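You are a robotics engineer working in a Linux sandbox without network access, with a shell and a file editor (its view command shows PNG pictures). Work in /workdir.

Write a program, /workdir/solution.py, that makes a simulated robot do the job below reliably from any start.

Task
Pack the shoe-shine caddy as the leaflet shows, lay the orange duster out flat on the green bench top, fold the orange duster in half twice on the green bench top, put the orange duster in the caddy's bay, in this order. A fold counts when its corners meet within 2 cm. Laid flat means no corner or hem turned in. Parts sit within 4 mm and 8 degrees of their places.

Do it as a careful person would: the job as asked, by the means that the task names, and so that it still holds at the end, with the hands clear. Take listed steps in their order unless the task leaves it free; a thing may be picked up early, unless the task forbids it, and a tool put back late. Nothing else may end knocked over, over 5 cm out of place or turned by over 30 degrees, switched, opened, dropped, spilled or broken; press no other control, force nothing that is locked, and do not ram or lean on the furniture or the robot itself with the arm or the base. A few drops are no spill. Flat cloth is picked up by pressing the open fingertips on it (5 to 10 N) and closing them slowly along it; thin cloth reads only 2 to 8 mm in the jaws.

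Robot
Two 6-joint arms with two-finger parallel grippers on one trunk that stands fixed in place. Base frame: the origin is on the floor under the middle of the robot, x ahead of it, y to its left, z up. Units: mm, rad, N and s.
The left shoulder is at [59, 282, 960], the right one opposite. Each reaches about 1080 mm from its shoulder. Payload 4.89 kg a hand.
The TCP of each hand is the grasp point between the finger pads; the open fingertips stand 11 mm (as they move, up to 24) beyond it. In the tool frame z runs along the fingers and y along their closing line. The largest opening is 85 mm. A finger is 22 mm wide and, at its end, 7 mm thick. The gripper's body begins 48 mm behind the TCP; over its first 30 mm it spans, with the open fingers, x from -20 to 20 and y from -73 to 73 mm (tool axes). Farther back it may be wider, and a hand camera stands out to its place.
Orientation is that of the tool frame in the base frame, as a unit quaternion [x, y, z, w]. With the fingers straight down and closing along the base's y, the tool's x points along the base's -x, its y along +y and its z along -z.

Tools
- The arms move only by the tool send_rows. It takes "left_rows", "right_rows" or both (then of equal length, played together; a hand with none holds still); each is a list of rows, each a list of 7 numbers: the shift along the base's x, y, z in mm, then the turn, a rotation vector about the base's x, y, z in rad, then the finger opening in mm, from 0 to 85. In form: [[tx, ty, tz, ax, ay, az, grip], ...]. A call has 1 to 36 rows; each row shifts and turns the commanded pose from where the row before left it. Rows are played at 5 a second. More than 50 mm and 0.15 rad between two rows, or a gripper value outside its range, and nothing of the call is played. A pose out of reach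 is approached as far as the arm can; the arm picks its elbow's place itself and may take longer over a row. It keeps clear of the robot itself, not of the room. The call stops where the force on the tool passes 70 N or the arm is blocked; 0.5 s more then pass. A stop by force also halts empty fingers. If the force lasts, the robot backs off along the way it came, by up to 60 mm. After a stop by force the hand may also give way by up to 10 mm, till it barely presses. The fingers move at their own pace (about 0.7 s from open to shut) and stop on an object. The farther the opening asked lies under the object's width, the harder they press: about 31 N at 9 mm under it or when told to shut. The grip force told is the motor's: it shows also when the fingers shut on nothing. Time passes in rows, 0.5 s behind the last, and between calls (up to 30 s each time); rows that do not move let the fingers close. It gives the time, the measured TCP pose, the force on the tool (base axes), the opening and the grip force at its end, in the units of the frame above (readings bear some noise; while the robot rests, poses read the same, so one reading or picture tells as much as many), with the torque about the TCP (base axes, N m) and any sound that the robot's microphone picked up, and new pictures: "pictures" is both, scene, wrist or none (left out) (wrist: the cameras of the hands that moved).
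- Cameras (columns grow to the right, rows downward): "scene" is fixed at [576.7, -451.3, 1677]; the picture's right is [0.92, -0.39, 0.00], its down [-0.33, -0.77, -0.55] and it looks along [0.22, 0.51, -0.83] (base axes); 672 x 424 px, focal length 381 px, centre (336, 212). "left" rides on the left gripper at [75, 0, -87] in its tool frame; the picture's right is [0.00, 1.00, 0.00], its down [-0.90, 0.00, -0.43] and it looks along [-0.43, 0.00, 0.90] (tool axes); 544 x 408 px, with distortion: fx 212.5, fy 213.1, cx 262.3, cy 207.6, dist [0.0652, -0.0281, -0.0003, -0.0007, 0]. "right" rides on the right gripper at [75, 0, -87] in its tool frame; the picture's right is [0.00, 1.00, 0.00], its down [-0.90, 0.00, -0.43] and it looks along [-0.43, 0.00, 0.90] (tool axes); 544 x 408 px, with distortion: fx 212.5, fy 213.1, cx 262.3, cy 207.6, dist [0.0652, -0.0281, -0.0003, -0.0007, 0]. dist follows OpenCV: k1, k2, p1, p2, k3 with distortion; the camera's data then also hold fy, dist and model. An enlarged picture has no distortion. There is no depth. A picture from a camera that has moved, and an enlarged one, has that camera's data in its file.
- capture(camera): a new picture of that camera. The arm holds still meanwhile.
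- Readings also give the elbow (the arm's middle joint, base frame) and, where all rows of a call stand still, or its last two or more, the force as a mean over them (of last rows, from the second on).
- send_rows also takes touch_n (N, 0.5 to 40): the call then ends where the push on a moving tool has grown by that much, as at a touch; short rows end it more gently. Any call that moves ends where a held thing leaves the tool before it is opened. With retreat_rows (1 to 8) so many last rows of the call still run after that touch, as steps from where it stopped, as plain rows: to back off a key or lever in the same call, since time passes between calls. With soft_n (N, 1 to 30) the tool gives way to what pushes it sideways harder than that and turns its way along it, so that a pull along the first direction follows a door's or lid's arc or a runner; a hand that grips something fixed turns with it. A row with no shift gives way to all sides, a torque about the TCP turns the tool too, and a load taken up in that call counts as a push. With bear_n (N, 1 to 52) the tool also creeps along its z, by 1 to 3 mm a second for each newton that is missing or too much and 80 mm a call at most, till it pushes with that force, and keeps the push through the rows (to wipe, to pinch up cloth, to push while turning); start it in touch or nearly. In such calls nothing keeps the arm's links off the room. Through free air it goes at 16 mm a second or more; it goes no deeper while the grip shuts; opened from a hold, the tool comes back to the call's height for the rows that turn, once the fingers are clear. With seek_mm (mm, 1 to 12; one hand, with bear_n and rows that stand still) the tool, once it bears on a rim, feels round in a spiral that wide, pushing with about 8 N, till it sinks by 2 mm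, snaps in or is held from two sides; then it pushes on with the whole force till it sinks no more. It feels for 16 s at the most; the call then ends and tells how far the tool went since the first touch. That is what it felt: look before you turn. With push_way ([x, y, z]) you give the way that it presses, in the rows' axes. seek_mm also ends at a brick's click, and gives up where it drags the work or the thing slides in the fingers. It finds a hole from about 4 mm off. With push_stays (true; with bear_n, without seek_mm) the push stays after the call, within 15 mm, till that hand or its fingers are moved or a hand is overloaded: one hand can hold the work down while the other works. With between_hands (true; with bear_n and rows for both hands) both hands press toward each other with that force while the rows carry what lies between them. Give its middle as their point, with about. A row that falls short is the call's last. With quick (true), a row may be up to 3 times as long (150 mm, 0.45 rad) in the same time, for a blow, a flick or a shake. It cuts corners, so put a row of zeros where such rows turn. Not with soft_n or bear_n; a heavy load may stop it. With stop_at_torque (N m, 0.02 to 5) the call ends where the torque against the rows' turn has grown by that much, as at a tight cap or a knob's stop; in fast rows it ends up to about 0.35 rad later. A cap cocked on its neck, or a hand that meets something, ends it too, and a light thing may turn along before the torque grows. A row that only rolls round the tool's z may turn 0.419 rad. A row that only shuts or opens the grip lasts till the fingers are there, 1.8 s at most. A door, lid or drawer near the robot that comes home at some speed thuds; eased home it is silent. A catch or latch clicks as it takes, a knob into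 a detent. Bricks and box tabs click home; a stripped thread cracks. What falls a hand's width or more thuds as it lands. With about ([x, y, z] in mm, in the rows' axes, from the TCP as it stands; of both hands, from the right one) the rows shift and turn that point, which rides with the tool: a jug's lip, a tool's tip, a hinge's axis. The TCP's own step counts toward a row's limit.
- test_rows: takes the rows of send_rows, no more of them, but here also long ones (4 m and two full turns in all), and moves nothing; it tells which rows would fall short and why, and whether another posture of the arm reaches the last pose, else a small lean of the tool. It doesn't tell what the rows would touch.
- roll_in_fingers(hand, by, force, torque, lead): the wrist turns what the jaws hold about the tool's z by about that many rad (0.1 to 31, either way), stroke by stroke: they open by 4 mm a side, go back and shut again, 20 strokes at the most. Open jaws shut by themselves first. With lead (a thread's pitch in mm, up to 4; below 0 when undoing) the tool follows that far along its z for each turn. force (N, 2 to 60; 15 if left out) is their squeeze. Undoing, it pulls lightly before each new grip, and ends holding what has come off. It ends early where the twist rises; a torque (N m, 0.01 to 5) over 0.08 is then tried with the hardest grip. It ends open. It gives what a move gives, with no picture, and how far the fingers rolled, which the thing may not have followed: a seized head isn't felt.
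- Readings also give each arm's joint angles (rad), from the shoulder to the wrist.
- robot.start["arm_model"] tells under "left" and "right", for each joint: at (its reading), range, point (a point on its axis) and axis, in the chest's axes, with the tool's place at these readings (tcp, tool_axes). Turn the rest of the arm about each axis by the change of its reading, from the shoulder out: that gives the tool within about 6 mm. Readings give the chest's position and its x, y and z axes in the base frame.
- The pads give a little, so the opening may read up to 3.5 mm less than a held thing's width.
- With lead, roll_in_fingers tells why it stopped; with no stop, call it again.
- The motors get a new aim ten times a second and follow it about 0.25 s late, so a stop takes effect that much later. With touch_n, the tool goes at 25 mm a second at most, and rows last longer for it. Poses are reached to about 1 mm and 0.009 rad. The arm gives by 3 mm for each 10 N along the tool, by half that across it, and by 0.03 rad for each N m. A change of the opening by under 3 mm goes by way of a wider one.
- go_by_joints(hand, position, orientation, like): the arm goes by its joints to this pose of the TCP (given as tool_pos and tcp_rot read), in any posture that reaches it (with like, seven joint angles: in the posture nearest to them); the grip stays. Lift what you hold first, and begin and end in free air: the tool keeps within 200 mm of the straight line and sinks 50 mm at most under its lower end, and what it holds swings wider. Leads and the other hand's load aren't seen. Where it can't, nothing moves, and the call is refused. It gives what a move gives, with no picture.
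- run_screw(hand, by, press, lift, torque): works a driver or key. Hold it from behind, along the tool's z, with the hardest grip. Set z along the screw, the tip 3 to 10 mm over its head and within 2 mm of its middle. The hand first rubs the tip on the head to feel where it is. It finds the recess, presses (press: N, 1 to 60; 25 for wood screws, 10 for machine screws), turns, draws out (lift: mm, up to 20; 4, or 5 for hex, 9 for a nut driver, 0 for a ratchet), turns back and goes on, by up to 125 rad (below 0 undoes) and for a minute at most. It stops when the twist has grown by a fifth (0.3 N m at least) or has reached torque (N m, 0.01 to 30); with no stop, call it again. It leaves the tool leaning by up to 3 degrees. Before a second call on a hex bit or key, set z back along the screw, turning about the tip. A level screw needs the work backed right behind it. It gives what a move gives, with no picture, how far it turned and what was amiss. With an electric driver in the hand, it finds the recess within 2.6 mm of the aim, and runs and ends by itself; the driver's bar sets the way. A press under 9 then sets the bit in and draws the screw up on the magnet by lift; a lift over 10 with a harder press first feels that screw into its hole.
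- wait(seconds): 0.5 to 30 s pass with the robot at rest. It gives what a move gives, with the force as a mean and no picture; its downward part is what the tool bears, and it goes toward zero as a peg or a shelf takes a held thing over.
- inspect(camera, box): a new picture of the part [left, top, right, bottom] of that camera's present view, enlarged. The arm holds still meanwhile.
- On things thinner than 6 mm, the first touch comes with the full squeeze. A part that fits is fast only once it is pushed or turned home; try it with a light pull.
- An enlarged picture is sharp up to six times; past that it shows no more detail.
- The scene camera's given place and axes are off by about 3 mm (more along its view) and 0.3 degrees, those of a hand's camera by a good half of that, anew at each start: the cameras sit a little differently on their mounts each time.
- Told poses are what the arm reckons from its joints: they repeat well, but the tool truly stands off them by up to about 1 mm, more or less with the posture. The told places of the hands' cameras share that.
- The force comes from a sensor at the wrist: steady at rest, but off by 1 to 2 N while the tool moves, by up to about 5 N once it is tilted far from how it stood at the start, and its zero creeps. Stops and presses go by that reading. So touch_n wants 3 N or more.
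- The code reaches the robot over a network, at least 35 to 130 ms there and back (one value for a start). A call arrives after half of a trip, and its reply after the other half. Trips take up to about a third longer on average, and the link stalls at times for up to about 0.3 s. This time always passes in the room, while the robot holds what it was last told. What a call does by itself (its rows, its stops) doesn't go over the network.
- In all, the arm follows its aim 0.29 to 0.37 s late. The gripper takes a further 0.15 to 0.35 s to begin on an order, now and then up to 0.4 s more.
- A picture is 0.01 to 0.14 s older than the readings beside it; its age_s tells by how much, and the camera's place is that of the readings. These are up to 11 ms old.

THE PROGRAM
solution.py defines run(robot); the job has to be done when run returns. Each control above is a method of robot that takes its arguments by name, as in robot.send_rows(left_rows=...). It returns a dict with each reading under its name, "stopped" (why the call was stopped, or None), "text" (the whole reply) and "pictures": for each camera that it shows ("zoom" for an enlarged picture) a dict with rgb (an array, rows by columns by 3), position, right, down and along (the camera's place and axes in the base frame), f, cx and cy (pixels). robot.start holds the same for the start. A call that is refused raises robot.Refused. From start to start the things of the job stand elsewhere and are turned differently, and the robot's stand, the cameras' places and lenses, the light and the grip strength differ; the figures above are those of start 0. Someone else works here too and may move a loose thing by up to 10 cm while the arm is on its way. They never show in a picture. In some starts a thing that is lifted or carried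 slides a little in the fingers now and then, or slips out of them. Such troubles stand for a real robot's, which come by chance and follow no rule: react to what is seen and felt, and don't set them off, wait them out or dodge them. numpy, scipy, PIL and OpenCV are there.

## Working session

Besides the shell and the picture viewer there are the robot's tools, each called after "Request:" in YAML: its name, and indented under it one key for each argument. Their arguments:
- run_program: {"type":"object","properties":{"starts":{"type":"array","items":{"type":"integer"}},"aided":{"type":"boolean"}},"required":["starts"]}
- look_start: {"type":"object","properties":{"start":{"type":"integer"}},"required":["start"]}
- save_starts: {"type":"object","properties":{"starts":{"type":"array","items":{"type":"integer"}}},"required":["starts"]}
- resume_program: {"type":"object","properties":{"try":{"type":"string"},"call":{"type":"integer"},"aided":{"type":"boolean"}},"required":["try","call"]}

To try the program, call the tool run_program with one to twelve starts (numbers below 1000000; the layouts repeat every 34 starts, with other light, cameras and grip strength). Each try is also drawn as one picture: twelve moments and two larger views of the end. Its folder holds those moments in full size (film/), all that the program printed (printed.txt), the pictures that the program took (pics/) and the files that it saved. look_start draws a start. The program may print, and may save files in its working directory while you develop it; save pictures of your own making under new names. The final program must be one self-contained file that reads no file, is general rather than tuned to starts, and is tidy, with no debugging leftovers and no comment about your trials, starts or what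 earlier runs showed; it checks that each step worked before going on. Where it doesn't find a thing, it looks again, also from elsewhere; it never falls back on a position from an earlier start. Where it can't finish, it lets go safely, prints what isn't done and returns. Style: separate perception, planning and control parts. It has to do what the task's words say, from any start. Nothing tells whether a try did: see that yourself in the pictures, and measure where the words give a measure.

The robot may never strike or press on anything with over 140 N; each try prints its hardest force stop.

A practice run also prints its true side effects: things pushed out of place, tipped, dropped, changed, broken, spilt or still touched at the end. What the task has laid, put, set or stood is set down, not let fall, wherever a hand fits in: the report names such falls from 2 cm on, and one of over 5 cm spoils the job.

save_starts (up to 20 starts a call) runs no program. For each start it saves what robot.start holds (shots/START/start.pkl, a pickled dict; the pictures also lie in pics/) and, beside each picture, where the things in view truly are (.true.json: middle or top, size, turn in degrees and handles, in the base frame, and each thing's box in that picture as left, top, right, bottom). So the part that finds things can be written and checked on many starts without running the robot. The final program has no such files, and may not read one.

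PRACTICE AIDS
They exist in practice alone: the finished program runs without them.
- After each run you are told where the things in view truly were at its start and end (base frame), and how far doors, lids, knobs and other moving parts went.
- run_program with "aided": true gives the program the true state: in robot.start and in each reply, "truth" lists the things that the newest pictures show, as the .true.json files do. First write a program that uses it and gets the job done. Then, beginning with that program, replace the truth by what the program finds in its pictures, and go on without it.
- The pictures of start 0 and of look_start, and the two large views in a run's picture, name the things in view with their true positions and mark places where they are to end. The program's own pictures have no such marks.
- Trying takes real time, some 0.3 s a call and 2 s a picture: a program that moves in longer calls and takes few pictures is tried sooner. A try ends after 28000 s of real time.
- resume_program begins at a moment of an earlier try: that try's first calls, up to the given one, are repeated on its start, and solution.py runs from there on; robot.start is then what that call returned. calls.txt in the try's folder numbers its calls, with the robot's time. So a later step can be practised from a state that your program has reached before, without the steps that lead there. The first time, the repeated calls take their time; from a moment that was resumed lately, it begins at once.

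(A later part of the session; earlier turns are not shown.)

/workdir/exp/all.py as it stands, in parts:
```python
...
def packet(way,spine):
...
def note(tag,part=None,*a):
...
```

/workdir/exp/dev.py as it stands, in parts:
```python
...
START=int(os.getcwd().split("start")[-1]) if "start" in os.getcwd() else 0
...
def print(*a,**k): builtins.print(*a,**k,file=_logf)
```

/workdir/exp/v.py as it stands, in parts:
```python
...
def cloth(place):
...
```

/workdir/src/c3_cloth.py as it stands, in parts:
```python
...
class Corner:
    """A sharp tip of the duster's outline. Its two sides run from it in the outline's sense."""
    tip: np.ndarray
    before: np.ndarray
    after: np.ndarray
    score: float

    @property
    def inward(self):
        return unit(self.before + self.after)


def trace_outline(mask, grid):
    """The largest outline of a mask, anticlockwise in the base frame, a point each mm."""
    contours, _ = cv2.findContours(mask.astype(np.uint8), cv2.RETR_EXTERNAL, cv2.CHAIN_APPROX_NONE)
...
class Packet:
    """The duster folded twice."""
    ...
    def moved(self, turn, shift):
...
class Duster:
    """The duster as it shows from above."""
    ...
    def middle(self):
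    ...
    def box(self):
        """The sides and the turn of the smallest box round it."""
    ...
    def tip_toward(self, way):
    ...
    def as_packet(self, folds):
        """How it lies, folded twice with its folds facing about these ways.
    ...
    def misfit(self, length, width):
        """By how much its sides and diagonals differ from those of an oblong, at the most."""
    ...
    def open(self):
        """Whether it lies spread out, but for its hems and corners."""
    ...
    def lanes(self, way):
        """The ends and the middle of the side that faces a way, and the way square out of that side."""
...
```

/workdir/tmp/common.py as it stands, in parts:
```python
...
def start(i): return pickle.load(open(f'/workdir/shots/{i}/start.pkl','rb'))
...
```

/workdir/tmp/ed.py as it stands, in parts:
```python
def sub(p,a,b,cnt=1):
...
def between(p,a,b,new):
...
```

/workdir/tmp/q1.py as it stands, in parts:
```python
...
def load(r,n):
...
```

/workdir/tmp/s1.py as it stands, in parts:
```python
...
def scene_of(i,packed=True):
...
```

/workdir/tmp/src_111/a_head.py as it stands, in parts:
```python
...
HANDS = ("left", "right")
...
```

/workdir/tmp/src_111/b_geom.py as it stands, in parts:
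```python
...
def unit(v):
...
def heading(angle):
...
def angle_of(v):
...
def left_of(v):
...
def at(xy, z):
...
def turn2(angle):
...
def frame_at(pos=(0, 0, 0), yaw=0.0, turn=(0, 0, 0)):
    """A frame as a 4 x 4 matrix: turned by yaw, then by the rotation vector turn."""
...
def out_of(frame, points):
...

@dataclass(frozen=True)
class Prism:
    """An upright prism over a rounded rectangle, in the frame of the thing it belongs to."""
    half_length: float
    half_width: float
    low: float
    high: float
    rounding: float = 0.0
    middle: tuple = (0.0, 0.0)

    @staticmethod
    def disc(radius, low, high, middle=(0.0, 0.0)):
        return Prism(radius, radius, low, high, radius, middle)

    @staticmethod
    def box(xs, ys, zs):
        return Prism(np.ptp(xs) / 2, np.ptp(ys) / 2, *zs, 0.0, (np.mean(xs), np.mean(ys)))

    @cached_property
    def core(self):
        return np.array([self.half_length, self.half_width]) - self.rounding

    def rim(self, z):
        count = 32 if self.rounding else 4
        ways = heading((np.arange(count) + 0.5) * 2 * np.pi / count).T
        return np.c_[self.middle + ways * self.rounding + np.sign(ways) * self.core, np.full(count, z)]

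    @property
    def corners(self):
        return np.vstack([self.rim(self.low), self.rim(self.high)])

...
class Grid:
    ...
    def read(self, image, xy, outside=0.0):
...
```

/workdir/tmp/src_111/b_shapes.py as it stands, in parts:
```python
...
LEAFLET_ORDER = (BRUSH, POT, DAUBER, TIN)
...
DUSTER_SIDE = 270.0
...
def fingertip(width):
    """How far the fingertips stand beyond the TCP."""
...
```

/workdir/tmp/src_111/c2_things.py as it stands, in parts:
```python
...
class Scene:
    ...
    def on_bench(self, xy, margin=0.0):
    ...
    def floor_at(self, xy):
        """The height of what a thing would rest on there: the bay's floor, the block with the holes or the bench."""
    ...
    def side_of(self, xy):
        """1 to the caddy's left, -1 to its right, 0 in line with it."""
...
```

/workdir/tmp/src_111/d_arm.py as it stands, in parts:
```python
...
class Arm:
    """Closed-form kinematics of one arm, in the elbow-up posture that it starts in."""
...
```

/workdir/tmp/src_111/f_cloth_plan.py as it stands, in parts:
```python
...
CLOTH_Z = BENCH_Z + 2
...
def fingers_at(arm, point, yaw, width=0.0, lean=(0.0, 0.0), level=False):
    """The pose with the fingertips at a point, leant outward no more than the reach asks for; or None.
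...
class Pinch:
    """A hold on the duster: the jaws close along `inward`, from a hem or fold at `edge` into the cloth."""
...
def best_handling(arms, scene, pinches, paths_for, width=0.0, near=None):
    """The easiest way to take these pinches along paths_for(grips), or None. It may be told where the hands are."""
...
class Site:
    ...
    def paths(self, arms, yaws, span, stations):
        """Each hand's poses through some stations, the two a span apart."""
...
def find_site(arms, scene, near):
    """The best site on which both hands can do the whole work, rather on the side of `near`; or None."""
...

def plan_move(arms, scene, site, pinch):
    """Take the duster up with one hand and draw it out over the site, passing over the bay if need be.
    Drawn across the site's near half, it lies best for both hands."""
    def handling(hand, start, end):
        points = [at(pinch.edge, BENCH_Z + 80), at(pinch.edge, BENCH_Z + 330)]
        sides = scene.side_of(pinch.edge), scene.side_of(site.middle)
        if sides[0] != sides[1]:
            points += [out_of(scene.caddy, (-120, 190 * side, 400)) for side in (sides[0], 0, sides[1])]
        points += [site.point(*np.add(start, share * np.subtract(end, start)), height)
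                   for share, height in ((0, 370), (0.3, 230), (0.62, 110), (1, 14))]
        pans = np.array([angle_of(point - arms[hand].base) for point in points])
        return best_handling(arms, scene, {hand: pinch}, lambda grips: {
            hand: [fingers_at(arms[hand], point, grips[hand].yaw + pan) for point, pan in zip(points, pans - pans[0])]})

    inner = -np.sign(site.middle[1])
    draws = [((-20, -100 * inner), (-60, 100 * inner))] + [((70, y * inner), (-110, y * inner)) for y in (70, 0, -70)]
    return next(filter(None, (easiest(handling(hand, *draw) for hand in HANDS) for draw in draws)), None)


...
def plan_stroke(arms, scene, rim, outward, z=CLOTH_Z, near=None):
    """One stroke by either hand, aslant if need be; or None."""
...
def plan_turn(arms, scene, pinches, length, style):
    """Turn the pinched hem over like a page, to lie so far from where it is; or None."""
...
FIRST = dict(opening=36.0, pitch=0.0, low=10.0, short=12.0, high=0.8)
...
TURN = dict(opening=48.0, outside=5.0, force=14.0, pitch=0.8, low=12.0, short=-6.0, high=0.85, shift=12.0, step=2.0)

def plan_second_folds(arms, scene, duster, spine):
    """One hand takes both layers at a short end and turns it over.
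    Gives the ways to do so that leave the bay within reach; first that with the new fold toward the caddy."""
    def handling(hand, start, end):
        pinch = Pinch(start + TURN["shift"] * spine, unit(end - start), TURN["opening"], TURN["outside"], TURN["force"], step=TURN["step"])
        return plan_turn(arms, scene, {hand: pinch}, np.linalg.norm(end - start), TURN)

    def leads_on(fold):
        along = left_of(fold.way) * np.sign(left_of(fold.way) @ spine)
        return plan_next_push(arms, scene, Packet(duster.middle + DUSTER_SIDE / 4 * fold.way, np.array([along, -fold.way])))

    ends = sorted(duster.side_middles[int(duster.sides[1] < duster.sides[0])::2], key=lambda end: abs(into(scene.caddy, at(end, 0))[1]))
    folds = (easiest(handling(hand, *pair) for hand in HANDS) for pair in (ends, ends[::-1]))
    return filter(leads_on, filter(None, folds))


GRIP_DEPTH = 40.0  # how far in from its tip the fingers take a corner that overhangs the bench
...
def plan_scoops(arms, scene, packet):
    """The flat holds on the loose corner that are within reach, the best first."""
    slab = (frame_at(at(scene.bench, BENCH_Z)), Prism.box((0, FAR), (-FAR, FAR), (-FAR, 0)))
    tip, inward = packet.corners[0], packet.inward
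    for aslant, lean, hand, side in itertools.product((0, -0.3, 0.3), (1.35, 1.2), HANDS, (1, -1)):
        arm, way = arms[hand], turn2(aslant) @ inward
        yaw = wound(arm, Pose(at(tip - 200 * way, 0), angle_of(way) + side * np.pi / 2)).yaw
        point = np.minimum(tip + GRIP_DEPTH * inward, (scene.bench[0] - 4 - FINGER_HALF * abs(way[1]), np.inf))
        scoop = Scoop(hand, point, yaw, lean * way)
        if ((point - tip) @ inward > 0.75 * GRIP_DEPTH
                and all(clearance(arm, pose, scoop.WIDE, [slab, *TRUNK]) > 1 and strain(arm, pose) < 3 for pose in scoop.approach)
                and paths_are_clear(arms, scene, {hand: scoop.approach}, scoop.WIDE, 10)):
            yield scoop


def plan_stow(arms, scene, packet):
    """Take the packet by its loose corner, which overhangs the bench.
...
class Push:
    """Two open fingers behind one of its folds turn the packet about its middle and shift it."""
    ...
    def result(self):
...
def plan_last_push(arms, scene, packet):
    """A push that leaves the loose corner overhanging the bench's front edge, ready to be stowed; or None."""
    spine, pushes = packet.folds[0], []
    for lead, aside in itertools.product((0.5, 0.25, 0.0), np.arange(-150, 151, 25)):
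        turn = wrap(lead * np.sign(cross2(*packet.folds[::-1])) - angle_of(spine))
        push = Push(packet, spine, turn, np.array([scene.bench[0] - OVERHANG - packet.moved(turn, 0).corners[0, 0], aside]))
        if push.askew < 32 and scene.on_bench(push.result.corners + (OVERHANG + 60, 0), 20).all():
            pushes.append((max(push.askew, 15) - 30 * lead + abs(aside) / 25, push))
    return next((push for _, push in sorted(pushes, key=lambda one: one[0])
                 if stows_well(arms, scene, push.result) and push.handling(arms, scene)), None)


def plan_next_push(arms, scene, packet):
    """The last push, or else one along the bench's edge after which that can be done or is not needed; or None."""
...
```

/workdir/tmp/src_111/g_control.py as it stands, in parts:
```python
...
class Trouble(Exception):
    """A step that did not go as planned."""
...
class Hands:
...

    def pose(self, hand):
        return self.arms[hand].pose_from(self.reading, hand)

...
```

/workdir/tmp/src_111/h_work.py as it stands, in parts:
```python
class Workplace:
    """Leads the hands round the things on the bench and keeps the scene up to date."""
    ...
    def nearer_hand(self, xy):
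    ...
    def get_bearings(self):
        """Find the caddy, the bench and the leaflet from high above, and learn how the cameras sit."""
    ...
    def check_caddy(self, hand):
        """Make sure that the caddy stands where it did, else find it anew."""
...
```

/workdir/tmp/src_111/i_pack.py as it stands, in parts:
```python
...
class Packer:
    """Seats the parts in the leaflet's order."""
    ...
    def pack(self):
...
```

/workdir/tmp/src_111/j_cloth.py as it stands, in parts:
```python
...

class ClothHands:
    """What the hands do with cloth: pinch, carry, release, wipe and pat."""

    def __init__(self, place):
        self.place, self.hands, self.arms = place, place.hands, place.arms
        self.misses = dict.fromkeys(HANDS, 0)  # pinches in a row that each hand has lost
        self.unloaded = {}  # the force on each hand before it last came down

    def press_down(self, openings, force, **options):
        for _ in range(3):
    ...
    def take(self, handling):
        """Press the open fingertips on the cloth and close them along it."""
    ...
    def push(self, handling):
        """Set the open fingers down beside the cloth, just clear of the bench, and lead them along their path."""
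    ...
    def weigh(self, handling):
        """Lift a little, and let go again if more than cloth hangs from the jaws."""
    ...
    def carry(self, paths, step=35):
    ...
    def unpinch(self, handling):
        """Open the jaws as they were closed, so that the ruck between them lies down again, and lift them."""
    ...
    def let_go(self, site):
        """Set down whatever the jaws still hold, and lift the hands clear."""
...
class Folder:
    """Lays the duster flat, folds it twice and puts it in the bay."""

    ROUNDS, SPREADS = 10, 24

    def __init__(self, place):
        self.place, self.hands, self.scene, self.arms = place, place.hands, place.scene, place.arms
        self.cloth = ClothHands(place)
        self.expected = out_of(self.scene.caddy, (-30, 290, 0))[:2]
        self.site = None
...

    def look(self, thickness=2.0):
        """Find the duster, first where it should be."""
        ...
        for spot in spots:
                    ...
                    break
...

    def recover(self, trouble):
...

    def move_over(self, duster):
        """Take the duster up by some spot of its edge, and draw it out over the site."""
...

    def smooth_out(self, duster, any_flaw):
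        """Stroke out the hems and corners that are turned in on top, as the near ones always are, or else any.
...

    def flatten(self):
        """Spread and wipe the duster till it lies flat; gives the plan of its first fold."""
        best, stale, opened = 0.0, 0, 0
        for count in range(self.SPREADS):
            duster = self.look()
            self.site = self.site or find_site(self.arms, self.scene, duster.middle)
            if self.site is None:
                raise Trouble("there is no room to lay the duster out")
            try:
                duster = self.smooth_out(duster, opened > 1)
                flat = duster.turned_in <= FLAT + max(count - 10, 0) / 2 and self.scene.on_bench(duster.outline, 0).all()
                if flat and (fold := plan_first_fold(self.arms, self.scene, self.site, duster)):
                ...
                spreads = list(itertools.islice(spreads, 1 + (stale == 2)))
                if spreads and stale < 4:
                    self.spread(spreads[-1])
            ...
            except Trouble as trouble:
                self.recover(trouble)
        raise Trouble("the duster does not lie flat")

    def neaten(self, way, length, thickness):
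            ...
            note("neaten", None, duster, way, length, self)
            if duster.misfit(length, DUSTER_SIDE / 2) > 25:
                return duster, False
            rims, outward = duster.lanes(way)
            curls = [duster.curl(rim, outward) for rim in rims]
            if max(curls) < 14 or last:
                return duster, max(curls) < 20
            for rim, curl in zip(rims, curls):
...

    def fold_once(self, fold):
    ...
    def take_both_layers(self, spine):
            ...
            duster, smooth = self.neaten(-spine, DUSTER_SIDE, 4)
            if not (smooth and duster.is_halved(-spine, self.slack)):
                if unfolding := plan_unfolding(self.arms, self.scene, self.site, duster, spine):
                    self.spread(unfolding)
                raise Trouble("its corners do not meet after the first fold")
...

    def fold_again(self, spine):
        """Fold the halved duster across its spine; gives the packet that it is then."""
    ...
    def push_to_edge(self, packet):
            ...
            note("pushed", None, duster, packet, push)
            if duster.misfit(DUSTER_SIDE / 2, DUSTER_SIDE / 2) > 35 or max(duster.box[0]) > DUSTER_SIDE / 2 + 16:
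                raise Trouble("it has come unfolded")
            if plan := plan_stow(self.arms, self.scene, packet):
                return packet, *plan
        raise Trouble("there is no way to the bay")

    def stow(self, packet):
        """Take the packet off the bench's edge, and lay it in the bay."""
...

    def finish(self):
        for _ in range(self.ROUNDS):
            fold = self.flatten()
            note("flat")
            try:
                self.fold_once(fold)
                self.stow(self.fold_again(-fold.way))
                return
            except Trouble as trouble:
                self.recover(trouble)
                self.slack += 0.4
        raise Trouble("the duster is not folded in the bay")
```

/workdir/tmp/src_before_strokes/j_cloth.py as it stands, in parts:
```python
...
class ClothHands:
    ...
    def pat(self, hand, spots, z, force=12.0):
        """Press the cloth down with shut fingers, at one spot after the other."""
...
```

```bash
cd /workdir/tmp; python3 - <<'E'
from ed import *
F='src/f_cloth_plan.py'; J='src/j_cloth.py'
# strokes / turns as plain constants
between(F,'STROKE = dict(','def plan_stroke(','''STROKE_FROM, STROKE_TO = 12.0, 84.0  # the openings with which a stroke begins and ends


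def plan_strokes(arms, scene, rims, outward, near=None, z=CLOTH_Z):
    """Each hand holds the duster down with one fingertip while the other, just clear of it,
    strokes what is curled up or turned in out to a point of the rim; or None."""
    pinches = {hand: Pinch(rim, -outward, STROKE_FROM, STROKE_FROM - STROKE_TO, force=6.0, step=-2.0, z=z)
               for hand, rim in rims.items()}
    shift = at((STROKE_TO - STROKE_FROM) / 2 * outward, fingertip(STROKE_TO) - fingertip(STROKE_FROM))
    return best_handling(arms, scene, pinches, lambda grips: {hand: [grip.moved(shift)] for hand, grip in grips.items()},
                         STROKE_TO, near)


''')
between(F,'def plan_turn(','def plan_first_fold','''def plan_turn(arms, scene, pinches, length, arch, clear, pitch=0.0):
    """Turn the pinched hem over like a page, to lie so far from where it is; or None. The fingers go along an arch
    that is a share of a half circle high, end so far clear of the bench, and pitch over with the hem."""
    def path(hand, grip):
        pinch = pinches[hand]
        radius = length / 2 - pinch.taken
        for share in np.linspace(0, 1, 9)[1:]:
            ahead = length / 2 - radius * np.cos(np.pi * share)
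            height = clear * share + arch * radius * np.sin(np.pi * share)
            yield fingers_at(arms[hand], at(pinch.edge + ahead * pinch.inward, CLOTH_Z + height), grip.yaw,
                             lean=-pitch * share * pinch.inward)

    fold = best_handling(arms, scene, pinches, lambda grips: {hand: list(path(hand, grip)) for hand, grip in grips.items()})
    if fold and pitch:
        fold.cost += sum(10 * max(pitch + path[-1].lean @ fold.way, 0) for path in fold.paths.values())
    return fold


''')
print(open('/workdir/'+F).read().count('style'))
E
grep -n "short" ../src/f_cloth_plan.py; grep -n "FIRST\|TURN\b\|STOW\b\|STROKE\b" ../src/*.py ../exp/all.py ../exp/dev.py ../exp/cl.py | cut -c1-200; cat ../exp/all.py; cat ../exp/dev.py
```

```text
0
337:TURN = dict(opening=48.0, outside=5.0, force=14.0, pitch=0.8, low=12.0, short=-6.0, high=0.85, shift=12.0, step=2.0)
341:    """One hand takes both layers at a short end and turns it over.
484:        short = push.result.moved(0, 15 * packet.folds[1])
485:        if (plan_stow(arms, scene, short) or plan_last_push(arms, scene, short)) and push.handling(arms, scene):
../src/f_cloth_plan.py:332:    fold = plan_turn(arms, scene, pinches, DUSTER_SIDE, FIRST)
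../src/f_cloth_plan.py:337:TURN = dict(opening=48.0, outside=5.0, force=14.0, pitch=0.8, low=12.0, short=-6.0, high=0.85, shift=12.0, step=2.0)
../src/f_cloth_plan.py:344:        pinch = Pinch(start + TURN["shift"] * spine, unit(end - start), TURN["opening"], TURN["outside"], TURN["force"], step=TURN["step"])
../src/f_cloth_plan.py:345:        return plan_turn(arms, scene, {hand: pinch}, np.linalg.norm(end - start), TURN)
../src/f_cloth_plan.py:358:STOW = dict(slant=0.9, lean=0.8)
../src/f_cloth_plan.py:403:        arm, lean = arms[scoop.hand], STOW["lean"] * unit(scoop.lean)
../src/f_cloth_plan.py:405:        draw = [at(end + STOW["slant"] * min(height - low, hanging) * turn2(turn) @ inward, BENCH_Z + CADDY_FLOOR + height)
../src/j_cloth.py:94:            self.slide_jaws(handling, STROKE["wide"], 6.0)
SPY=PLACE=None; STRAY=[]; SEEN=[]; REC=[]; CUR={}; BUDGET=[1500,4200]; VERB=0
np.set_printoptions(precision=1,suppress=True,linewidth=200)
def ints(a): return np.round(a).astype(int).tolist()
def own(): return np.array(SPY.truth['orange duster']['own_corners'])
def which(p):
    d=np.linalg.norm(own()[:,:2]-p[:2],axis=1); return f'{d.argmin()}' if d.min()<22 else '-'
def gaps(way):
    C=own(); pairs=min(([(0,1),(2,3)],[(0,3),(1,2)]),key=lambda ps:sum(np.linalg.norm(C[i]-C[j]) for i,j in ps))
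    out=[]
    for i,j in sorted(pairs,key=lambda p:-C[p[0],1]):
        v=(C[i]-C[j])*np.sign(C[i,2]-C[j,2]+1e-3); out.append(ints([v[:2]@way,v[:2]@left_of(way),v[2]]))
    return out
def spreadof(): C=own(); return f'SPREAD {np.linalg.norm(C[:,None]-C,axis=2).max():.0f} xy {np.linalg.norm(C[:,None,:2]-C[:,:2],axis=2).max():.0f}'
def packet(way,spine):
    C=own(); P=(C-C[C[:,2].argmin()])[np.argsort(C[:,2])]; return spreadof(),ints(np.c_[P[:,:2]@way,P[:,:2]@spine,P[:,2]][1:])
def record(kind,**k):
    t=SPY.truth['orange duster']; REC.append(dict(kind=kind,after=dict(n=SPY.n,C=own(),open=t['lies_open'],top=t['top_z']),**k)); pickle.dump(REC,open('rec.pkl','wb'))
def closeup(F,d,loose,kind):
    tip=d.tip_toward(loose); z=F.scene.floor_at(d.middle); h=F.place.nearer_hand(tip)
    if F.place.go_to_look(h,tip-15*unit(loose),270):
        F.hands.close_up(h,Prism.disc(62,z,z+20,tuple(tip-25*unit(loose))).corners); REC[-1]['close']=dict(n=SPY.n,C=own(),mount=F.hands.mounts[h],z=z); pickle.dump(REC,open('rec.pkl','wb'))
def keep(tag,part,sights,xy):
    sc=PLACE.scene
    STRAY.append(dict(tag=tag,n=SPY.n,name=part.name,xy=xy,truth=SPY.truth.get(part.name),caddy=sc.caddy,bench=sc.bench,leaflet=[(f,(p.half_length,p.half_width,p.low,p.high,p.rounding,p.middle)) for f,p in sc.leaflet],
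        parts=[(p.frame,p.hole,p.packed) for p in sc.parts],sights=[{k:v for k,v in s.__dict__.items() if k not in('tones','likeness')} for s in sights])); pickle.dump(STRAY,open('stray.pkl','wb'))
def note(tag,part=None,*a):
    try: note_(tag,part,*a)
    except Exception as e: print('note failed',tag,repr(e))
    if tag in('seen','trip') and (SPY.n>BUDGET[0] or time.time()-SPY.t0>BUDGET[1]): raise KeyError('budget')
def note_(tag,part=None,*a):
    R=SPY; H=PLACE.hands; t=R.truth.get(part.name) if part else None; head=f"[{R.n} {R.last['clock']:.0f} r{time.time()-R.t0:.0f}] {tag} {part.name if part else ''}"
    if tag=='pick':
        fr,found,st=a; g=st.grasp
        print(head,f"yaw {st.pose.yaw:.2f} open {st.opening} found {found:.2f} moved",fr[:2,3]-part.frame[:2,3],'err',out_of(fr,part.kind.middle)-t['centre'], '' if part.kind.round else f"{np.degrees(wrap(yaw_of(fr)-np.radians(t['yaw']),np.pi)):.1f}")
    elif tag=='gripped': print(head,R.last[a[0]+'_gripper_width'],R.last[a[0]+'_gripper_force'],R.last[a[0]+'_force'])
    elif tag=='held':
        hold,found,st=a; g=st.grasp; pose=H.pose(g.hand); nom=pose.frame@g.hold; now=pose.frame@hold
        print(head,f'found {found:.2f} tip {st.tip:.2f} foot shift',now[:3,3]-nom[:3,3],f'tilt {np.degrees(np.arccos(min(1,now[:3,2]@nom[:3,2]))):.1f}','true',(t['centre']-out_of(nom,g.kind.middle),t['tilt']))
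        R.extra.append((R.n,part.name,pose.frame,g.hold,H.mounts[g.hand],H.width(g.hand),t))
    elif tag=='caddy':
        c=R.truth['shoe-shine caddy']; print(head,f'found {a[1]:.2f} moved',a[0][:2,3]-PLACE.scene.caddy[:2,3],'err',a[0][:2,3]-c['centre'][:2],f'yaw {np.degrees(yaw_of(a[0])):.2f}')
    elif tag in('down','seek','slide'): print(head,H.pose(a[0]).pos-a[1].pos,R.last[a[0]+'_force'],R.last[a[0]+'_ft_torque'],(a[2] or '')[:30])
    elif tag=='surveyed': print(head,[(p.name[:3]+p.name[-3:],None if p.frame is None else np.round(np.linalg.norm(p.frame[:2,3]-R.truth[p.name]['centre'][:2]),1).item()) for p in PLACE.scene.loose if p.frame is None or np.linalg.norm(p.frame[:2,3]-R.truth[p.name]['centre'][:2])>4])
    elif tag=='wide': keep(tag,part,*a); print(head,len(a[0]),'spot err',a[1]-t['centre'][:2],'true z',t['centre'][2],'tilt',t['tilt'])
    elif tag=='cores': pass
    elif tag=='stray':
        sights,xy,fits=a; keep(tag,part,sights,xy)
        print(head,len(sights),'spot err',xy-t['centre'][:2],*[f"| err {out_of(fr,part.kind.middle)-t['centre']} tilt {np.degrees(tilt_of(fr)):.0f} merit {me:.2f} found {fo:.2f}" for fr,me,fo in fits])
    elif tag=='trip':
        p=a[0]; print(head,p and f'{p.pick.grasp.hand} pitch {p.pick.grasp.pitch:.2f} grip {p.pick.grasp.grip:.0f} seats {p.seats} put tilt {tilt_of(p.put.frame):.1f} cost {p.cost:.0f}')
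    elif tag=='left':
        c=R.truth['shoe-shine caddy']
        print(head,f'packed {part.packed} found {a[2]:.2f}',a[1][:2,3]-PLACE.scene.seat(part)[:2,3],'true in caddy',turn2(-np.radians(c['yaw']+90))@(np.array(t['centre'][:2])-c['centre'][:2])-part.hole,'foot',t['foot_top_z'][0],'tilt',t['tilt'])
    elif tag=='seen':
        d=a[0]; t=R.truth['orange duster']; C=own(); SEEN.append((R.n,d.outline,t,H.mounts))
        if d.open: x=f"in {d.turned_in:.0f} true {ints(np.linalg.norm(C-np.roll(C,-1,0),axis=1)-270)} z {ints(C[:,2]-741)}"
        elif min(d.misfit(270,135),d.misfit(135,135))<25: x=f"{ints(np.r_[d.sides,d.diagonals])} box {ints(d.box[0])} top {t['top_z']}"
        else: x=' '.join(f'{which(k.tip)}:{k.score:.1f}' for k in d.corners[:4])
        print(head,f"{d.share:.2f}/{t['lies_open']}",x,'' if d.whole else 'CUT')
    elif tag=='plan': CUR['plan']=' '.join(f"{h[0]}:{which(p.edge)}" for h,p in a[0].pinches.items())
    elif tag=='pinched': print(head,CUR['plan'],*[f"w{H.width(h)} g{H.squeeze(h):.0f}" for h,p in a[0].pinches.items()])
    elif tag=='laid': CUR['w']=H.width(next(iter(a[0].paths))); print(head,CUR['w'])
    elif tag=='flaw': print('    wipe',f"{np.degrees(wrap(angle_of(a[0].way)-a[1].yaw)):.0f}deg",ints([d for _,d in a[0].spots]))
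    elif tag=='flat': print('FLAT')
    elif tag=='turned': CUR['spine']=a[1]
    elif tag=='neaten':
        d,way,length,F=a; rims,out=d.lanes(way); curls=[int(d.curl(r,out)) for r in rims]
        if length>200: record('fold1',way=way); print('FOLD1',curls,*gaps(way),ints([d.stagger(way+s*left_of(way)) for s in(-1,1)]),d.is_halved(way,F.slack))
        else: record('fold2',way=way,spine=CUR['spine']); print('FOLD2',curls if (rims[0]-rims[2])@CUR['spine']<0 else curls[::-1],*packet(way,CUR['spine']),f"st {d.stagger(way-CUR['spine']):.0f}",d.is_quartered(way-CUR['spine'],F.slack))
    elif tag=='pushed':
        d,pk,push=a; spine,way=pk.folds[0],-pk.folds[1]; CUR['way'],CUR['spine']=way,spine; b=PLACE.scene.bench[0]; e=push.result
        print('PUSHED',*packet(way,spine),f'st {d.stagger(way-spine):.0f}',f'turn {push.turn:.2f} by',ints(push.shift),'off',ints(pk.middle-e.middle),f'{wrap(angle_of(spine)-angle_of(e.folds[0])):.2f} over {b-pk.corners[0,0]:.0f} true',ints(b-own()[0,0]),'z',ints(own()[0,2]-741))
    elif tag=='scooped':
        s=a[0]; print('SCOOPED',spreadof(),s.hand[0],f'w{H.width(s.hand)} lean {np.linalg.norm(s.lean):.2f} psi {angle_of(s.lean):.2f} depth',ints((s.point-own()[:,:2])@unit(s.lean)))
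    elif tag=='drawn': print('    drawn',spreadof(),H.width(a[0].hand))
    elif tag=='stowed':
        s,path,d,F=a; T=turn2(path[-1].yaw-s.yaw); way,spine=T@CUR['way'],T@CUR['spine']; record('stow',way=way,spine=spine)
        print('STOWED',*packet(way,spine),f'turn {path[-1].yaw-s.yaw:.1f} low {tip_of(path[-1])[2]-752:.0f} wall',ints(BAY.side_distance(into(F.scene.caddy,np.c_[d.outline,0*d.outline[:,0]])).max()),'box',ints(d.box[0]),'mis',int(d.misfit(135,135)),'top',R.truth['orange duster']['top_z'],'skew',ints(np.degrees(wrap(d.yaws[0]-yaw_of(F.scene.caddy),np.pi/2))),f'st {d.stagger(way-spine):.0f}',d.lies_in_bay(F.scene.caddy),d.is_quartered(way-spine,F.slack+1))
    else: print(head,*a)
def job(place): Packer(place).pack(); print('PACKED'); Folder(place).finish(); print('DONE')
def run(robot):
    global SPY,PLACE
    SPY=R=Spy(robot); PLACE=place=Workplace(R); R.extra=[]; sc=place.scene
    try:
        place.get_bearings(); b=np.array(R.truth['green bench top']['top'][:2])
        print('bench',b,'err',sc.bench-b+[355,695],'caddy err',sc.caddy[:2,3]-b+[135,110],'leaflet',len(sc.leaflet))
        job(place)
    except (Trouble,KeyError) as e: print('GAVE UP',repr(e))
    except Exception:
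        import traceback; print(traceback.format_exc())
    finally:
        pickle.dump(R.extra,open('extra.pkl','wb')); pickle.dump(SEEN,open('seen.pkl','wb')); R.save(); print('real',time.time()-R.t0)

# ---------------- dev helpers ----------------
import time, pickle, os
START=int(os.getcwd().split("start")[-1]) if "start" in os.getcwd() else 0
class Spy:
    """wraps the robot: logs calls, keeps truth and pictures"""
    def __init__(s,robot,verbose=True):
        s._r=robot; s.start=robot.start; s.Refused=robot.Refused; s.n=0; s.t0=time.time(); s.log=[]; s.hist=[]; s.verbose=verbose
        s.truth={t['name']:t for t in robot.start.get('truth',[])}; s.last=robot.start
    def __getattr__(s,name):
        f=getattr(s._r,name)
        def call(**k):
            r=f(**k); s.n+=1
            if 'left_tool_pos' in r: s.last=r
            s.hist.append((s.n,name,k,{a:b for a,b in r.items() if a!='pictures'}))
            s.truth.update({t['name']:t for t in r.get('truth',[])})
            for c,p in (r.get('pictures') or {}).items(): s.log.append((s.n,c,p,r.get('truth')))
            known=('left_','right_','clock','chest','left joints allow','right joints allow')
            extra=[l for l in r['text'].split('\n') if not l.startswith(known) and 'of its own' not in l and l.strip()]
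            extra=[l for l in extra if 'changed by as much' not in l and 'stops so far' not in l and 'hardest press' not in l]
            if extra and s.verbose and name not in('capture','inspect'): print('      call',s.n,name,'|'.join(extra)[:75])
            return r
        return call
    def save(s): pickle.dump(s.log,open('log.pkl','wb')); pickle.dump(s.hist,open('hist.pkl','wb'))
    def show(s,tag,*hs):
        l=s.last; print(f"[{s.n} t={l['clock']} real={time.time()-s.t0:.0f}]",tag,*[f"{h[0].upper()} {l[h+'_tool_pos']} F{l[h+'_force']} w{l[h+'_gripper_width']} gf{l[h+'_gripper_force']}" for h in hs])
    def duster(s,quiet=False):
        d=s.truth.get('orange duster')
        if d and not quiet:
            C=np.array(d['own_corners']); print('     duster own',C.astype(int).tolist(),'sides',np.linalg.norm(C-np.roll(C,-1,0),axis=1).astype(int).tolist(),'top',d['top_z'],'open',d['lies_open'])
        return d
_logf=open('dev.txt','a',buffering=1)
import builtins
def print(*a,**k): builtins.print(*a,**k,file=_logf)
```

```bash
cd /workdir/tmp; python3 - <<'E'
from ed import *
F='src/f_cloth_plan.py'; J='src/j_cloth.py'
between(F,'def plan_turn(','def plan_first_fold','''@dataclass(frozen=True)
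class Arch:
    """The way of the fingers that turn a hem over."""
    height: float  # as a share of a half circle's
    clear: float  # how high over the bench they end
    short: float  # by how much they stop short, as the hem unrolls
    pitch: float = 0.0  # how far they pitch over with it


FIRST_FOLD, SECOND_FOLD = Arch(0.8, 10.0, 12.0), Arch(0.85, 12.0, -3.0, 0.8)


def plan_turn(arms, scene, pinches, length, arch):
    """Turn the pinched hem over like a page, to lie so far from where it is; or None."""
    def path(hand, grip):
        pinch = pinches[hand]
        radius = length / 2 - pinch.taken
        for share in np.linspace(0, 1, 9)[1:]:
            ahead = length / 2 - radius * np.cos(np.pi * share) - arch.short * share
            height = arch.clear * share + arch.height * radius * np.sin(np.pi * share)
            yield fingers_at(arms[hand], at(pinch.edge + ahead * pinch.inward, CLOTH_Z + height), grip.yaw,
                             lean=-arch.pitch * share * pinch.inward)

    fold = best_handling(arms, scene, pinches, lambda grips: {hand: list(path(hand, grip)) for hand, grip in grips.items()})
    if fold:
        fold.cost += sum(10 * max(arch.pitch + path[-1].lean @ fold.way, 0) for path in fold.paths.values())
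    return fold


''')
sub(F,'DUSTER_SIDE, FIRST)','DUSTER_SIDE, FIRST_FOLD)')
between(F,'TURN = dict(','def plan_second_folds','')
sub(F,'''Pinch(start + TURN["shift"] * spine, unit(end - start), TURN["opening"], TURN["outside"], TURN["force"], step=TURN["step"])''','''Pinch(start + 12 * spine, unit(end - start), 48.0, outside=5.0, force=14.0, step=2.0)''')
sub(F,'np.linalg.norm(end - start), TURN)','np.linalg.norm(end - start), SECOND_FOLD)')
sub(F,'STOW = dict(slant=0.9, lean=0.8)\n','')
sub(F,'STOW["lean"] * unit','0.8 * unit'); sub(F,'STOW["slant"] * min','0.9 * min')
sub(J,'STROKE["wide"]','STROKE_TO')
sub(F,'itertools.product((0.5, 0.25, 0.0), np.arange(-150, 151, 25))','itertools.product((0.5, 0.35, 0.2), np.arange(-150, 151, 25))')
sub(F,'- 30 * lead +','- 45 * lead +')
sub(F,'''"""A push that leaves the loose corner overhanging the bench's front edge, ready to be stowed; or None."""''','''"""A push that leaves the loose corner overhanging the bench's front edge, ready to be stowed; or None.
    That corner leads, as a whole side that overhung would draw the packet off."""''')
sub('src/g_control.py','''    def pose(self, hand):''','''    @property
    def clock(self):
        return self.reading["clock"]

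    def pose(self, hand):''')
sub(J,'pinch, carry, release, wipe and pat.','pinch, carry, release, stroke, push and scoop.')
between(J,'    ROUNDS, SPREADS','    def look(','''    TIME_ALLOWED = 4300.0  # on the robot's clock; till then, what does not come out well is done over

    def __init__(self, place):
        self.place, self.hands, self.scene, self.arms = place, place.hands, place.scene, place.arms
        self.cloth = ClothHands(place)
        self.expected = out_of(self.scene.caddy, (-30, 290, 0))[:2]
        self.site = None

    @property
    def slack(self):
        """The folds are judged with a margin, which is given up as the time runs out."""
        return 5.0 * (self.hands.clock / self.TIME_ALLOWED) ** 3

''')
between(J,'    def move_over(','    def smooth_out','''    def draw_out(self, pinches):
        """Take the duster up by the first of some pinches that is within reach, and draw it out over the site."""
        handling = next(filter(None, (plan_move(self.arms, self.scene, self.site, pinch) for pinch in pinches)), None)
        if handling is None:
            raise Trouble("it can't be taken up")
        self.cloth.take(handling)
        self.cloth.weigh(handling)
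        self.cloth.carry(handling.paths)
        self.cloth.unpinch(handling)
        self.expected = self.site.middle

    def move_over(self, duster):
        """Draw the duster out by some spot of its edge."""
        if not self.scene.side_of(duster.middle):
            self.place.check_caddy(self.place.nearer_hand(duster.middle))
        self.draw_out(edge_pinches(self.scene, duster, self.place.chance))

    def shake_out(self, duster, loose):
        """Undo both folds: draw the duster out by its top corner, at the tip toward `loose`."""
        self.draw_out(top_pinches(self.scene, duster.tip_toward(loose), duster.middle))

''')
between(J,'    def flatten(','            self.site = self.site or','''    def flatten(self):
        """Spread and stroke the duster till it lies flat; gives the plan of its first fold."""
        best, stale, opened = 0.0, 0, 0
        for count in itertools.count():
            if self.hands.clock > self.TIME_ALLOWED:
                raise Trouble("the time for the duster is up")
            duster = self.look()
''')
sub(J,'FLAT + max(count - 10, 0) / 2','FLAT + np.clip(count / 2 - 4, 0, 5)')
sub(J,'if spreads and stale < 4:','if spreads and stale < 4 and not duster.compact:')
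sub(J,'''                self.recover(trouble)
        raise Trouble("the duster does not lie flat")
''','''                self.recover(trouble)
''')
sub(J,'''            if duster.misfit(length, DUSTER_SIDE / 2) > 25:
                return duster, False
            rims, outward = duster.lanes(way)
''','''            rims, outward = duster.lanes(way)
            if duster.misfit(length, DUSTER_SIDE / 2) > 25 or outward @ way < SAME_WAY:
                return duster, False
''')
sub(J,'''self.slack)):
            raise Trouble("its corners do not meet after the second fold")''','''self.slack)):
            self.shake_out(duster, fold.way - along)
            raise Trouble("its corners do not meet after the second fold")''')
sub(J,'''            if duster.misfit(DUSTER_SIDE / 2, DUSTER_SIDE / 2) > 35 or max(duster.box[0]) > DUSTER_SIDE / 2 + 16:
                raise Trouble("it has come unfolded")
''','''            if duster.misfit(DUSTER_SIDE / 2, DUSTER_SIDE / 2) > 35 or max(duster.box[0]) > DUSTER_SIDE / 2 + 16:
                raise Trouble("it has come unfolded")
            if packet.inward @ push.result.inward < SAME_WAY:
                raise Trouble("it has turned under the push")
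''')
between(J,'    def finish(',None,'''    def finish(self):
        while True:
            fold = self.flatten()
            note("flat")
            try:
                self.fold_once(fold)
                self.stow(self.fold_again(-fold.way))
                return
            except Trouble as trouble:
                self.recover(trouble)
''')
sub(J,'''class ClothHands:''','''SAME_WAY = np.cos(np.radians(30))  # turned farther than that, one side of the duster can't be told from the next


class ClothHands:''')
sub(F,'''def plan_move(''','''def top_pinches(scene, tip, middle):
    """Pinches near a tip of the stacked duster. Both pads come down on the top layer, and so leave the others."""
    inward = unit(middle - tip)
    return [Pinch(tip + depth * inward, turn2(turn) @ inward, outside=0.0, force=6.0, z=scene.floor_at(tip) + 5)
            for depth, turn in ((24, 0), (28, 0.8), (28, -0.8), (50, 0), (50, 1.5), (75, 0))]


def edge_pinches(scene, duster, chance):
    """Pinches at spots of the duster's edge, later farther in. Those on a compact one take its top layer alone."""
    outline = duster.outline
    for tried, i in enumerate(chance.integers(len(outline), size=40)):
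        inward = left_of(unit(outline[(i + 12) % len(outline)] - outline[i - 12]))
        edge = outline[i] + 1.5 * max(tried - 10, 0) * inward
        floor = scene.floor_at(edge)
        yield Pinch(edge, inward, outside=-14.0, z=floor + 5) if duster.compact else Pinch(edge, inward, 50.0, z=floor + 2)


def plan_move(''')
sub(F,'turn2(turn) @ inward, outside=0.0, force','turn2(turn) @ inward, force')
sub('src/c3_cloth.py','''    @property
    def open(self):''','''    @property
    def compact(self):
        """Whether it lies in a small stack, in which a pinch at the edge would take all its layers."""
        return self.share < 0.29 and max(self.box[0]) < 160

    @property
    def open(self):''')
E
cat > ../src/z_main.py <<'E'


# ======================================================================================
# The whole job
# ======================================================================================

def run(robot):
    place = Workplace(robot)
    try:
        place.get_bearings()
        Packer(place).pack()
        Folder(place).finish()
        print("Done: the caddy is packed, and the duster lies folded in its bay.")
    except (Trouble, robot.Refused) as trouble:
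        place.let_go()
        undone = [f"packing the {part.name}" for part in place.scene.loose] + ["folding and stowing the duster"]
        print(f"Stopped: {trouble}. Not done: {', '.join(undone)}.")
E
cat > ../exp/mx.py <<'E'
import json
BUDGET=[1500,1750]
def job(place):
    if START%34 in (0,8,14,15,16,18,19): Packer(place).pack(); print('PACKED')
    else:
        T={}
        for c in ('scene','left','right'):
            for s in (START%34,START%34+34):
                for t in json.load(open(f'/workdir/shots/{s}/pics/000_{c}.true.json'))['things']: T[t['name']]=t
        for p,hole in zip(place.scene.parts,[h for k in LEAFLET_ORDER for h in k.holes]):
            p.hole=hole; t=T.get(p.name)
            if t: p.frame=frame_at((*t['centre'][:2],740),np.radians(t['yaw']))
    while True:
        Folder(place).finish(); print('DONE')
        if START%34 in (0,8,14,15,16,18,19): break
E
cd ..; ./mk.sh exp/all.py exp/mx.py; cd tmp; (python3 site4.py 0 1 2 3 4 5 6 7 8 9 > c0.txt 2>&1 & python3 site4.py 10 11 12 13 14 15 16 17 18 19 > c1.txt 2>&1; wait); cat c0.txt c1.txt
```

```text
DUPLICATE {'job'}
built
0 [975 200] site [ 818 -260] 0.25 f1 -1 f2 1 push 0.25 [-66 -25] tip [ 578 -209] l psi -0.29 1.35 turn -0.5 low 34 lean 0.80 1+2s
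1 [625   0] site [543 290] -0.25 f1 -1 f2 1 push 0.00 [ 44 174] push 0.00 [14 58] push 0.45 [-246  -25] tip [228 632] l psi -0.59 1.35 turn -1.8 low 34 lean 0.80 4+9s
2 [925 100] site [793 365] -0.5 f1 -1 f2 1 push 0.70 [-158   50] tip [528 559] l psi -0.59 1.35 turn -0.2 low 34 lean 0.80 2+2s
3 [775  50] site [643 315] -0.25 f1 -1 f2 1 push 0.00 [ 29 116] push 0.45 [-166   25] tip [378 591] l psi -0.59 1.35 turn -0.2 low 34 lean 0.80 5+9s
4 [725 100] site [593 365] -0.25 f1 -1 f2 1 push 0.00 [ 29 116] push 0.45 [-166   25] tip [328 641] l psi -0.59 1.35 turn -0.2 low 34 lean 0.80 4+6s
5 [875  50] site [768 315] -0.5 f1 -1 f2 1 push 0.70 [-183   50] tip [478 509] l psi -0.89 1.35 turn -0.2 low 34 lean 0.80 2+2s
6 [575 150] site [518 390] -0.25 f1 -1 f2 1 push 0.00 [ 29 116] push 0.45 [-241   25] tip [178 666] l psi -0.59 1.35 turn -1.8 low 34 lean 0.80 4+7s
7 [825  50] site [718 315] -0.5 f1 -1 f2 1 push 0.00 [28 52] push 0.85 [-205   50] tip [427 549] l psi -0.44 1.35 turn -0.4 low 34 lean 0.80 3+5s
8 [925 200] site [ 818 -260] 0.5 f1 -1 f2 1 push 0.00 [-106  -50] tip [ 528 -256] l psi -0.29 1.35 turn -0.5 low 34 lean 0.80 2+2s
9 [625 100] site [543 365] -0.25 f1 -1 f2 1 push 0.00 [ 29 116] push 0.45 [-216   25] tip [228 641] l psi -0.59 1.35 turn -1.8 low 34 lean 0.80 4+7s
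10 [825 100] site [718 365] -0.5 f1 -1 f2 1 push 0.70 [-183   50] tip [428 559] l psi -0.59 1.35 turn -0.2 low 34 lean 0.80 2+2s
11 [975   0] site [818 240] -0.25 f1 -1 f2 1 push 0.45 [-111   25] tip [578 399] l psi -0.59 1.35 turn -0.2 low 34 lean 0.80 1+2s
12 [575 150] site [493 340] 0.0 f1 -1 f2 1 push 0.00 [  0 180] push 0.20 [-167   25] tip [178 665] l psi -0.59 1.35 turn -1.8 low 34 lean 0.80 7+8s
13 [925 150] site [793 390] -0.5 f1 -1 f2 1 push 0.70 [-158   50] tip [528 584] l psi -0.59 1.35 turn -0.2 low 34 lean 0.80 2+2s
14 [875 100] site [768 365] -0.5 f1 -1 f2 1 push 0.70 [-183   50] tip [478 559] l psi -0.59 1.35 turn -0.2 low 34 lean 0.80 2+2s
15 [925  50] site [793 315] -0.5 f1 -1 f2 1 push 0.70 [-158   50] tip [528 509] l psi -0.59 1.35 turn -0.2 low 34 lean 0.80 2+2s
16 [775  50] site [643 315] -0.25 f1 -1 f2 1 push 0.00 [ 29 116] push 0.45 [-166   25] tip [378 591] l psi -0.59 1.35 turn -0.2 low 34 lean 0.80 5+9s
17 [775 150] site [668 415] -0.5 f1 -1 f2 1 push 0.70 [-183   50] tip [378 609] l psi -0.59 1.35 turn -0.2 low 34 lean 0.80 3+2s
18 [925 100] site [793 365] -0.5 f1 -1 f2 1 push 0.70 [-158   50] tip [528 559] l psi -0.59 1.35 turn -0.2 low 34 lean 0.80 2+2s
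19 [825 100] site [718 365] -0.5 f1 -1 f2 1 push 0.70 [-183   50] tip [428 559] l psi -0.59 1.35 turn -0.2 low 34 lean 0.80 2+2s
```

```bash
cd /workdir/tmp; cat > q2.py <<'E'
from s1 import *
def load(r,n):
    d=f'/workdir/runs/111_start{r}'; S={x[0]:x for x in pickle.load(open(d+'/seen.pkl','rb'))}
    s=start(r%34); return scene_of(r%34),{h:Arm(s,h) for h in HANDS},Duster(S[n][1]),np.array(S[n][2]['own_corners'])
for r,n in ((311,210),(316,312),(319,238),(323,284),(308,354),(315,159),(309,183),(312,296),(310,255),(313,124))[int(sys.argv[1])::2]:
    sc,arms,d,C=load(r,n); t0=time.time()
    loose=unit(C[C[:,2].argmin(),:2]-d.middle); pk=d.as_packet(np.array([turn2(np.pi/4)@-loose,turn2(-np.pi/4)@-loose])); out=f"{r} mid {pk.middle.astype(int)} spine {angle_of(pk.folds[0]):.2f} compact {d.compact}"
    site=find_site(arms,sc,out_of(sc.caddy,(-30,290,0))[:2])
    out+=' top '+''.join('y' if plan_move(arms,sc,site,p) else 'n' for p in top_pinches(sc,d.tip_toward(loose),d.middle)[:3])
    for _ in range(3):
        p=plan_next_push(arms,sc,pk)
        if not p: out+=' NO PUSH'; break
        pk=p.result; out+=f" push {p.turn:.2f} {p.shift.astype(int)} lead {angle_of(pk.folds[0]):.2f}"
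        if plan_stow(arms,sc,pk): out+=' stow'; break
    print(out,f'{time.time()-t0:.0f}s',flush=True)
E
(python3 q2.py 0 > c0.txt 2>&1 & python3 q2.py 1 > c1.txt 2>&1; wait); cat c0.txt c1.txt
```

```text
311 mid [754 388] spine -0.44 compact True top yyy push 0.00 [25 54] lead -0.44 push 0.64 [-222   50] lead 0.20 stow 3s
319 mid [750 478] spine -0.55 compact True top yyy push 0.75 [-142   50] lead 0.20 stow 2s
308 mid [763 406] spine -0.72 compact True top yyy NO PUSH 2s
309 mid [611 565] spine 1.18 compact True top yyy push 0.00 [-166   68] lead 1.18 NO PUSH 6s
310 mid [514 401] spine 0.08 compact True top yyy push 0.00 [-14 179] lead 0.08 push 0.12 [-92   0] lead 0.20 stow 7s
316 mid [660 470] spine -0.23 compact True top yyy push 0.43 [-152   25] lead 0.20 stow 3s
323 mid [653 503] spine -0.49 compact True top yyy push 0.69 [-195   50] lead 0.20 stow 3s
315 mid [502 440] spine -0.14 compact True top yyy push 0.00 [ 17 118] lead -0.14 push 0.34 [-211   25] lead 0.20 stow 7s
312 mid [460 508] spine -0.76 compact True top yyy push 0.00 [41 43] lead -0.76 NO PUSH 6s
313 mid [695 406] spine -0.41 compact True top yyy push 0.00 [23 55] lead -0.41 push 0.61 [-212   50] lead 0.20 stow 5s
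```

```bash
cd /workdir/tmp; python3 - <<'E'
from ed import *
F='src/f_cloth_plan.py'
between(F,'def plan_next_push',None,'''def plan_next_push(arms, scene, packet):
    """The last push, or else one along the bench's edge or one that turns the packet,
    after which the last one can be done or is not needed; or None."""
    if last := plan_last_push(arms, scene, packet):
        return last
    spine, side = packet.folds
    turns = -np.sign(angle_of(spine)) * np.array([0.25, 0.45])
    pushes = [Push(packet, side, 0.0, -length * side) for length in (60, 120, 180, 240)]
    pushes += [Push(packet, spine, turn, -170 * abs(turn) * turn2(0.75 * turn) @ spine) for turn in turns]
    for push in pushes:
        short = push.result.moved(0, 15 * push.behind)
        if (scene.on_bench(push.result.corners, -10).all() and (plan_stow(arms, scene, short) or plan_last_push(arms, scene, short))
                and push.handling(arms, scene)):
            return push
    return None
''')
E
sed -i 's/((311,210).*(313,124))\[/((308,354),(312,296),(309,183),(311,210))[/' q2.py; (python3 q2.py 0 > c0.txt 2>&1 & python3 q2.py 1 > c1.txt 2>&1; wait); cat c0.txt c1.txt; cat > q3.py <<'E'
from site4 import *
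for i in map(int,sys.argv[1:]):
    sc=scene_of(i); s=start(i); arms={h:Arm(s,h) for h in HANDS}; site=find_site(arms,sc,out_of(sc.caddy,(-30,290,0))[:2]); out=[]
    for dy in (-0.35,-0.2,0.2):
        w=-heading(site.yaw+dy); pk=Packet(site.middle+67.5*(w-left_of(w)),np.array([-w,left_of(w)])); o=''
        for _ in range(4):
            p=plan_next_push(arms,sc,pk)
            if not p: o+=' NO'; break
            pk=p.result; o+=f" {p.turn:.2f}/{np.linalg.norm(p.shift):.0f}/{p.askew:.0f}"
            if plan_stow(arms,sc,pk): o+=' ok'; break
        out.append(o)
    print(i,site.yaw,out,flush=True)
E
(python3 q3.py 0 2 5 > c0.txt 2>&1 & python3 q3.py 8 17 11 > c1.txt 2>&1; wait); cat c0.txt c1.txt
```

```text
308 mid [763 406] spine -0.72 compact True top yyy push 0.25 [-36  21] lead -0.47 push 0.67 [-119   50] lead 0.20 stow 3s
309 mid [611 565] spine 1.18 compact True top yyy NO PUSH 5s
312 mid [460 508] spine -0.76 compact True top yyy push 0.00 [41 43] lead -0.76 push 0.25 [-35  23] lead -0.51 push 0.86 [-201   50] lead 0.35 stow 9s
311 mid [754 388] spine -0.44 compact True top yyy push 0.00 [25 54] lead -0.44 push 0.64 [-222   50] lead 0.20 stow 3s
0 0.25 [' 0.60/88/25 ok', ' 0.45/78/19 ok', ' 0.05/63/4 ok']
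2 -0.5 [' 0.00/60/0 ok', ' 0.25/43/29 0.65/149/27 ok', ' 0.50/143/18 ok']
5 -0.5 [' 0.00/60/0 ok', ' 0.25/43/29 0.65/173/25 ok', ' 0.00/60/0 0.50/185/19 ok']
8 0.5 [' 0.35/124/13 ok', ' 0.20/117/15 ok', ' -0.20/128/9 ok']
17 -0.5 [' 0.00/60/0 ok', ' 0.25/43/29 0.65/167/32 ok', ' 0.50/173/27 ok']
11 -0.25 [' 0.00/120/0 0.80/224/29 ok', ' 0.65/138/28 ok', ' 0.55/84/21 ok']
```

```bash
cd /workdir/tmp; python3 - <<'E'
from ed import *
F='src/f_cloth_plan.py'
sub(F,'if ((point - tip) @ inward > 0.75 * GRIP_DEPTH','if (inward[0] > 0.5 and (point - tip) @ inward > 0.75 * GRIP_DEPTH')
E
sed -i 's/(-0.35,-0.2,0.2)/(-0.35,)/' q3.py; (python3 q3.py 2 5 > c0.txt 2>&1 & python3 q3.py 17 8 > c1.txt 2>&1; wait); cat c0.txt c1.txt; cd ..; ./mk.sh exp/all.py exp/mx.py
```

```text
2 -0.5 [' 0.45/76/41 0.75/121/30 ok']
5 -0.5 [' 0.25/42/29 0.80/198/32 ok']
17 -0.5 [' 0.25/42/29 0.80/198/32 ok']
8 0.5 [' 0.35/124/13 ok']
DUPLICATE {'job'}
built
```

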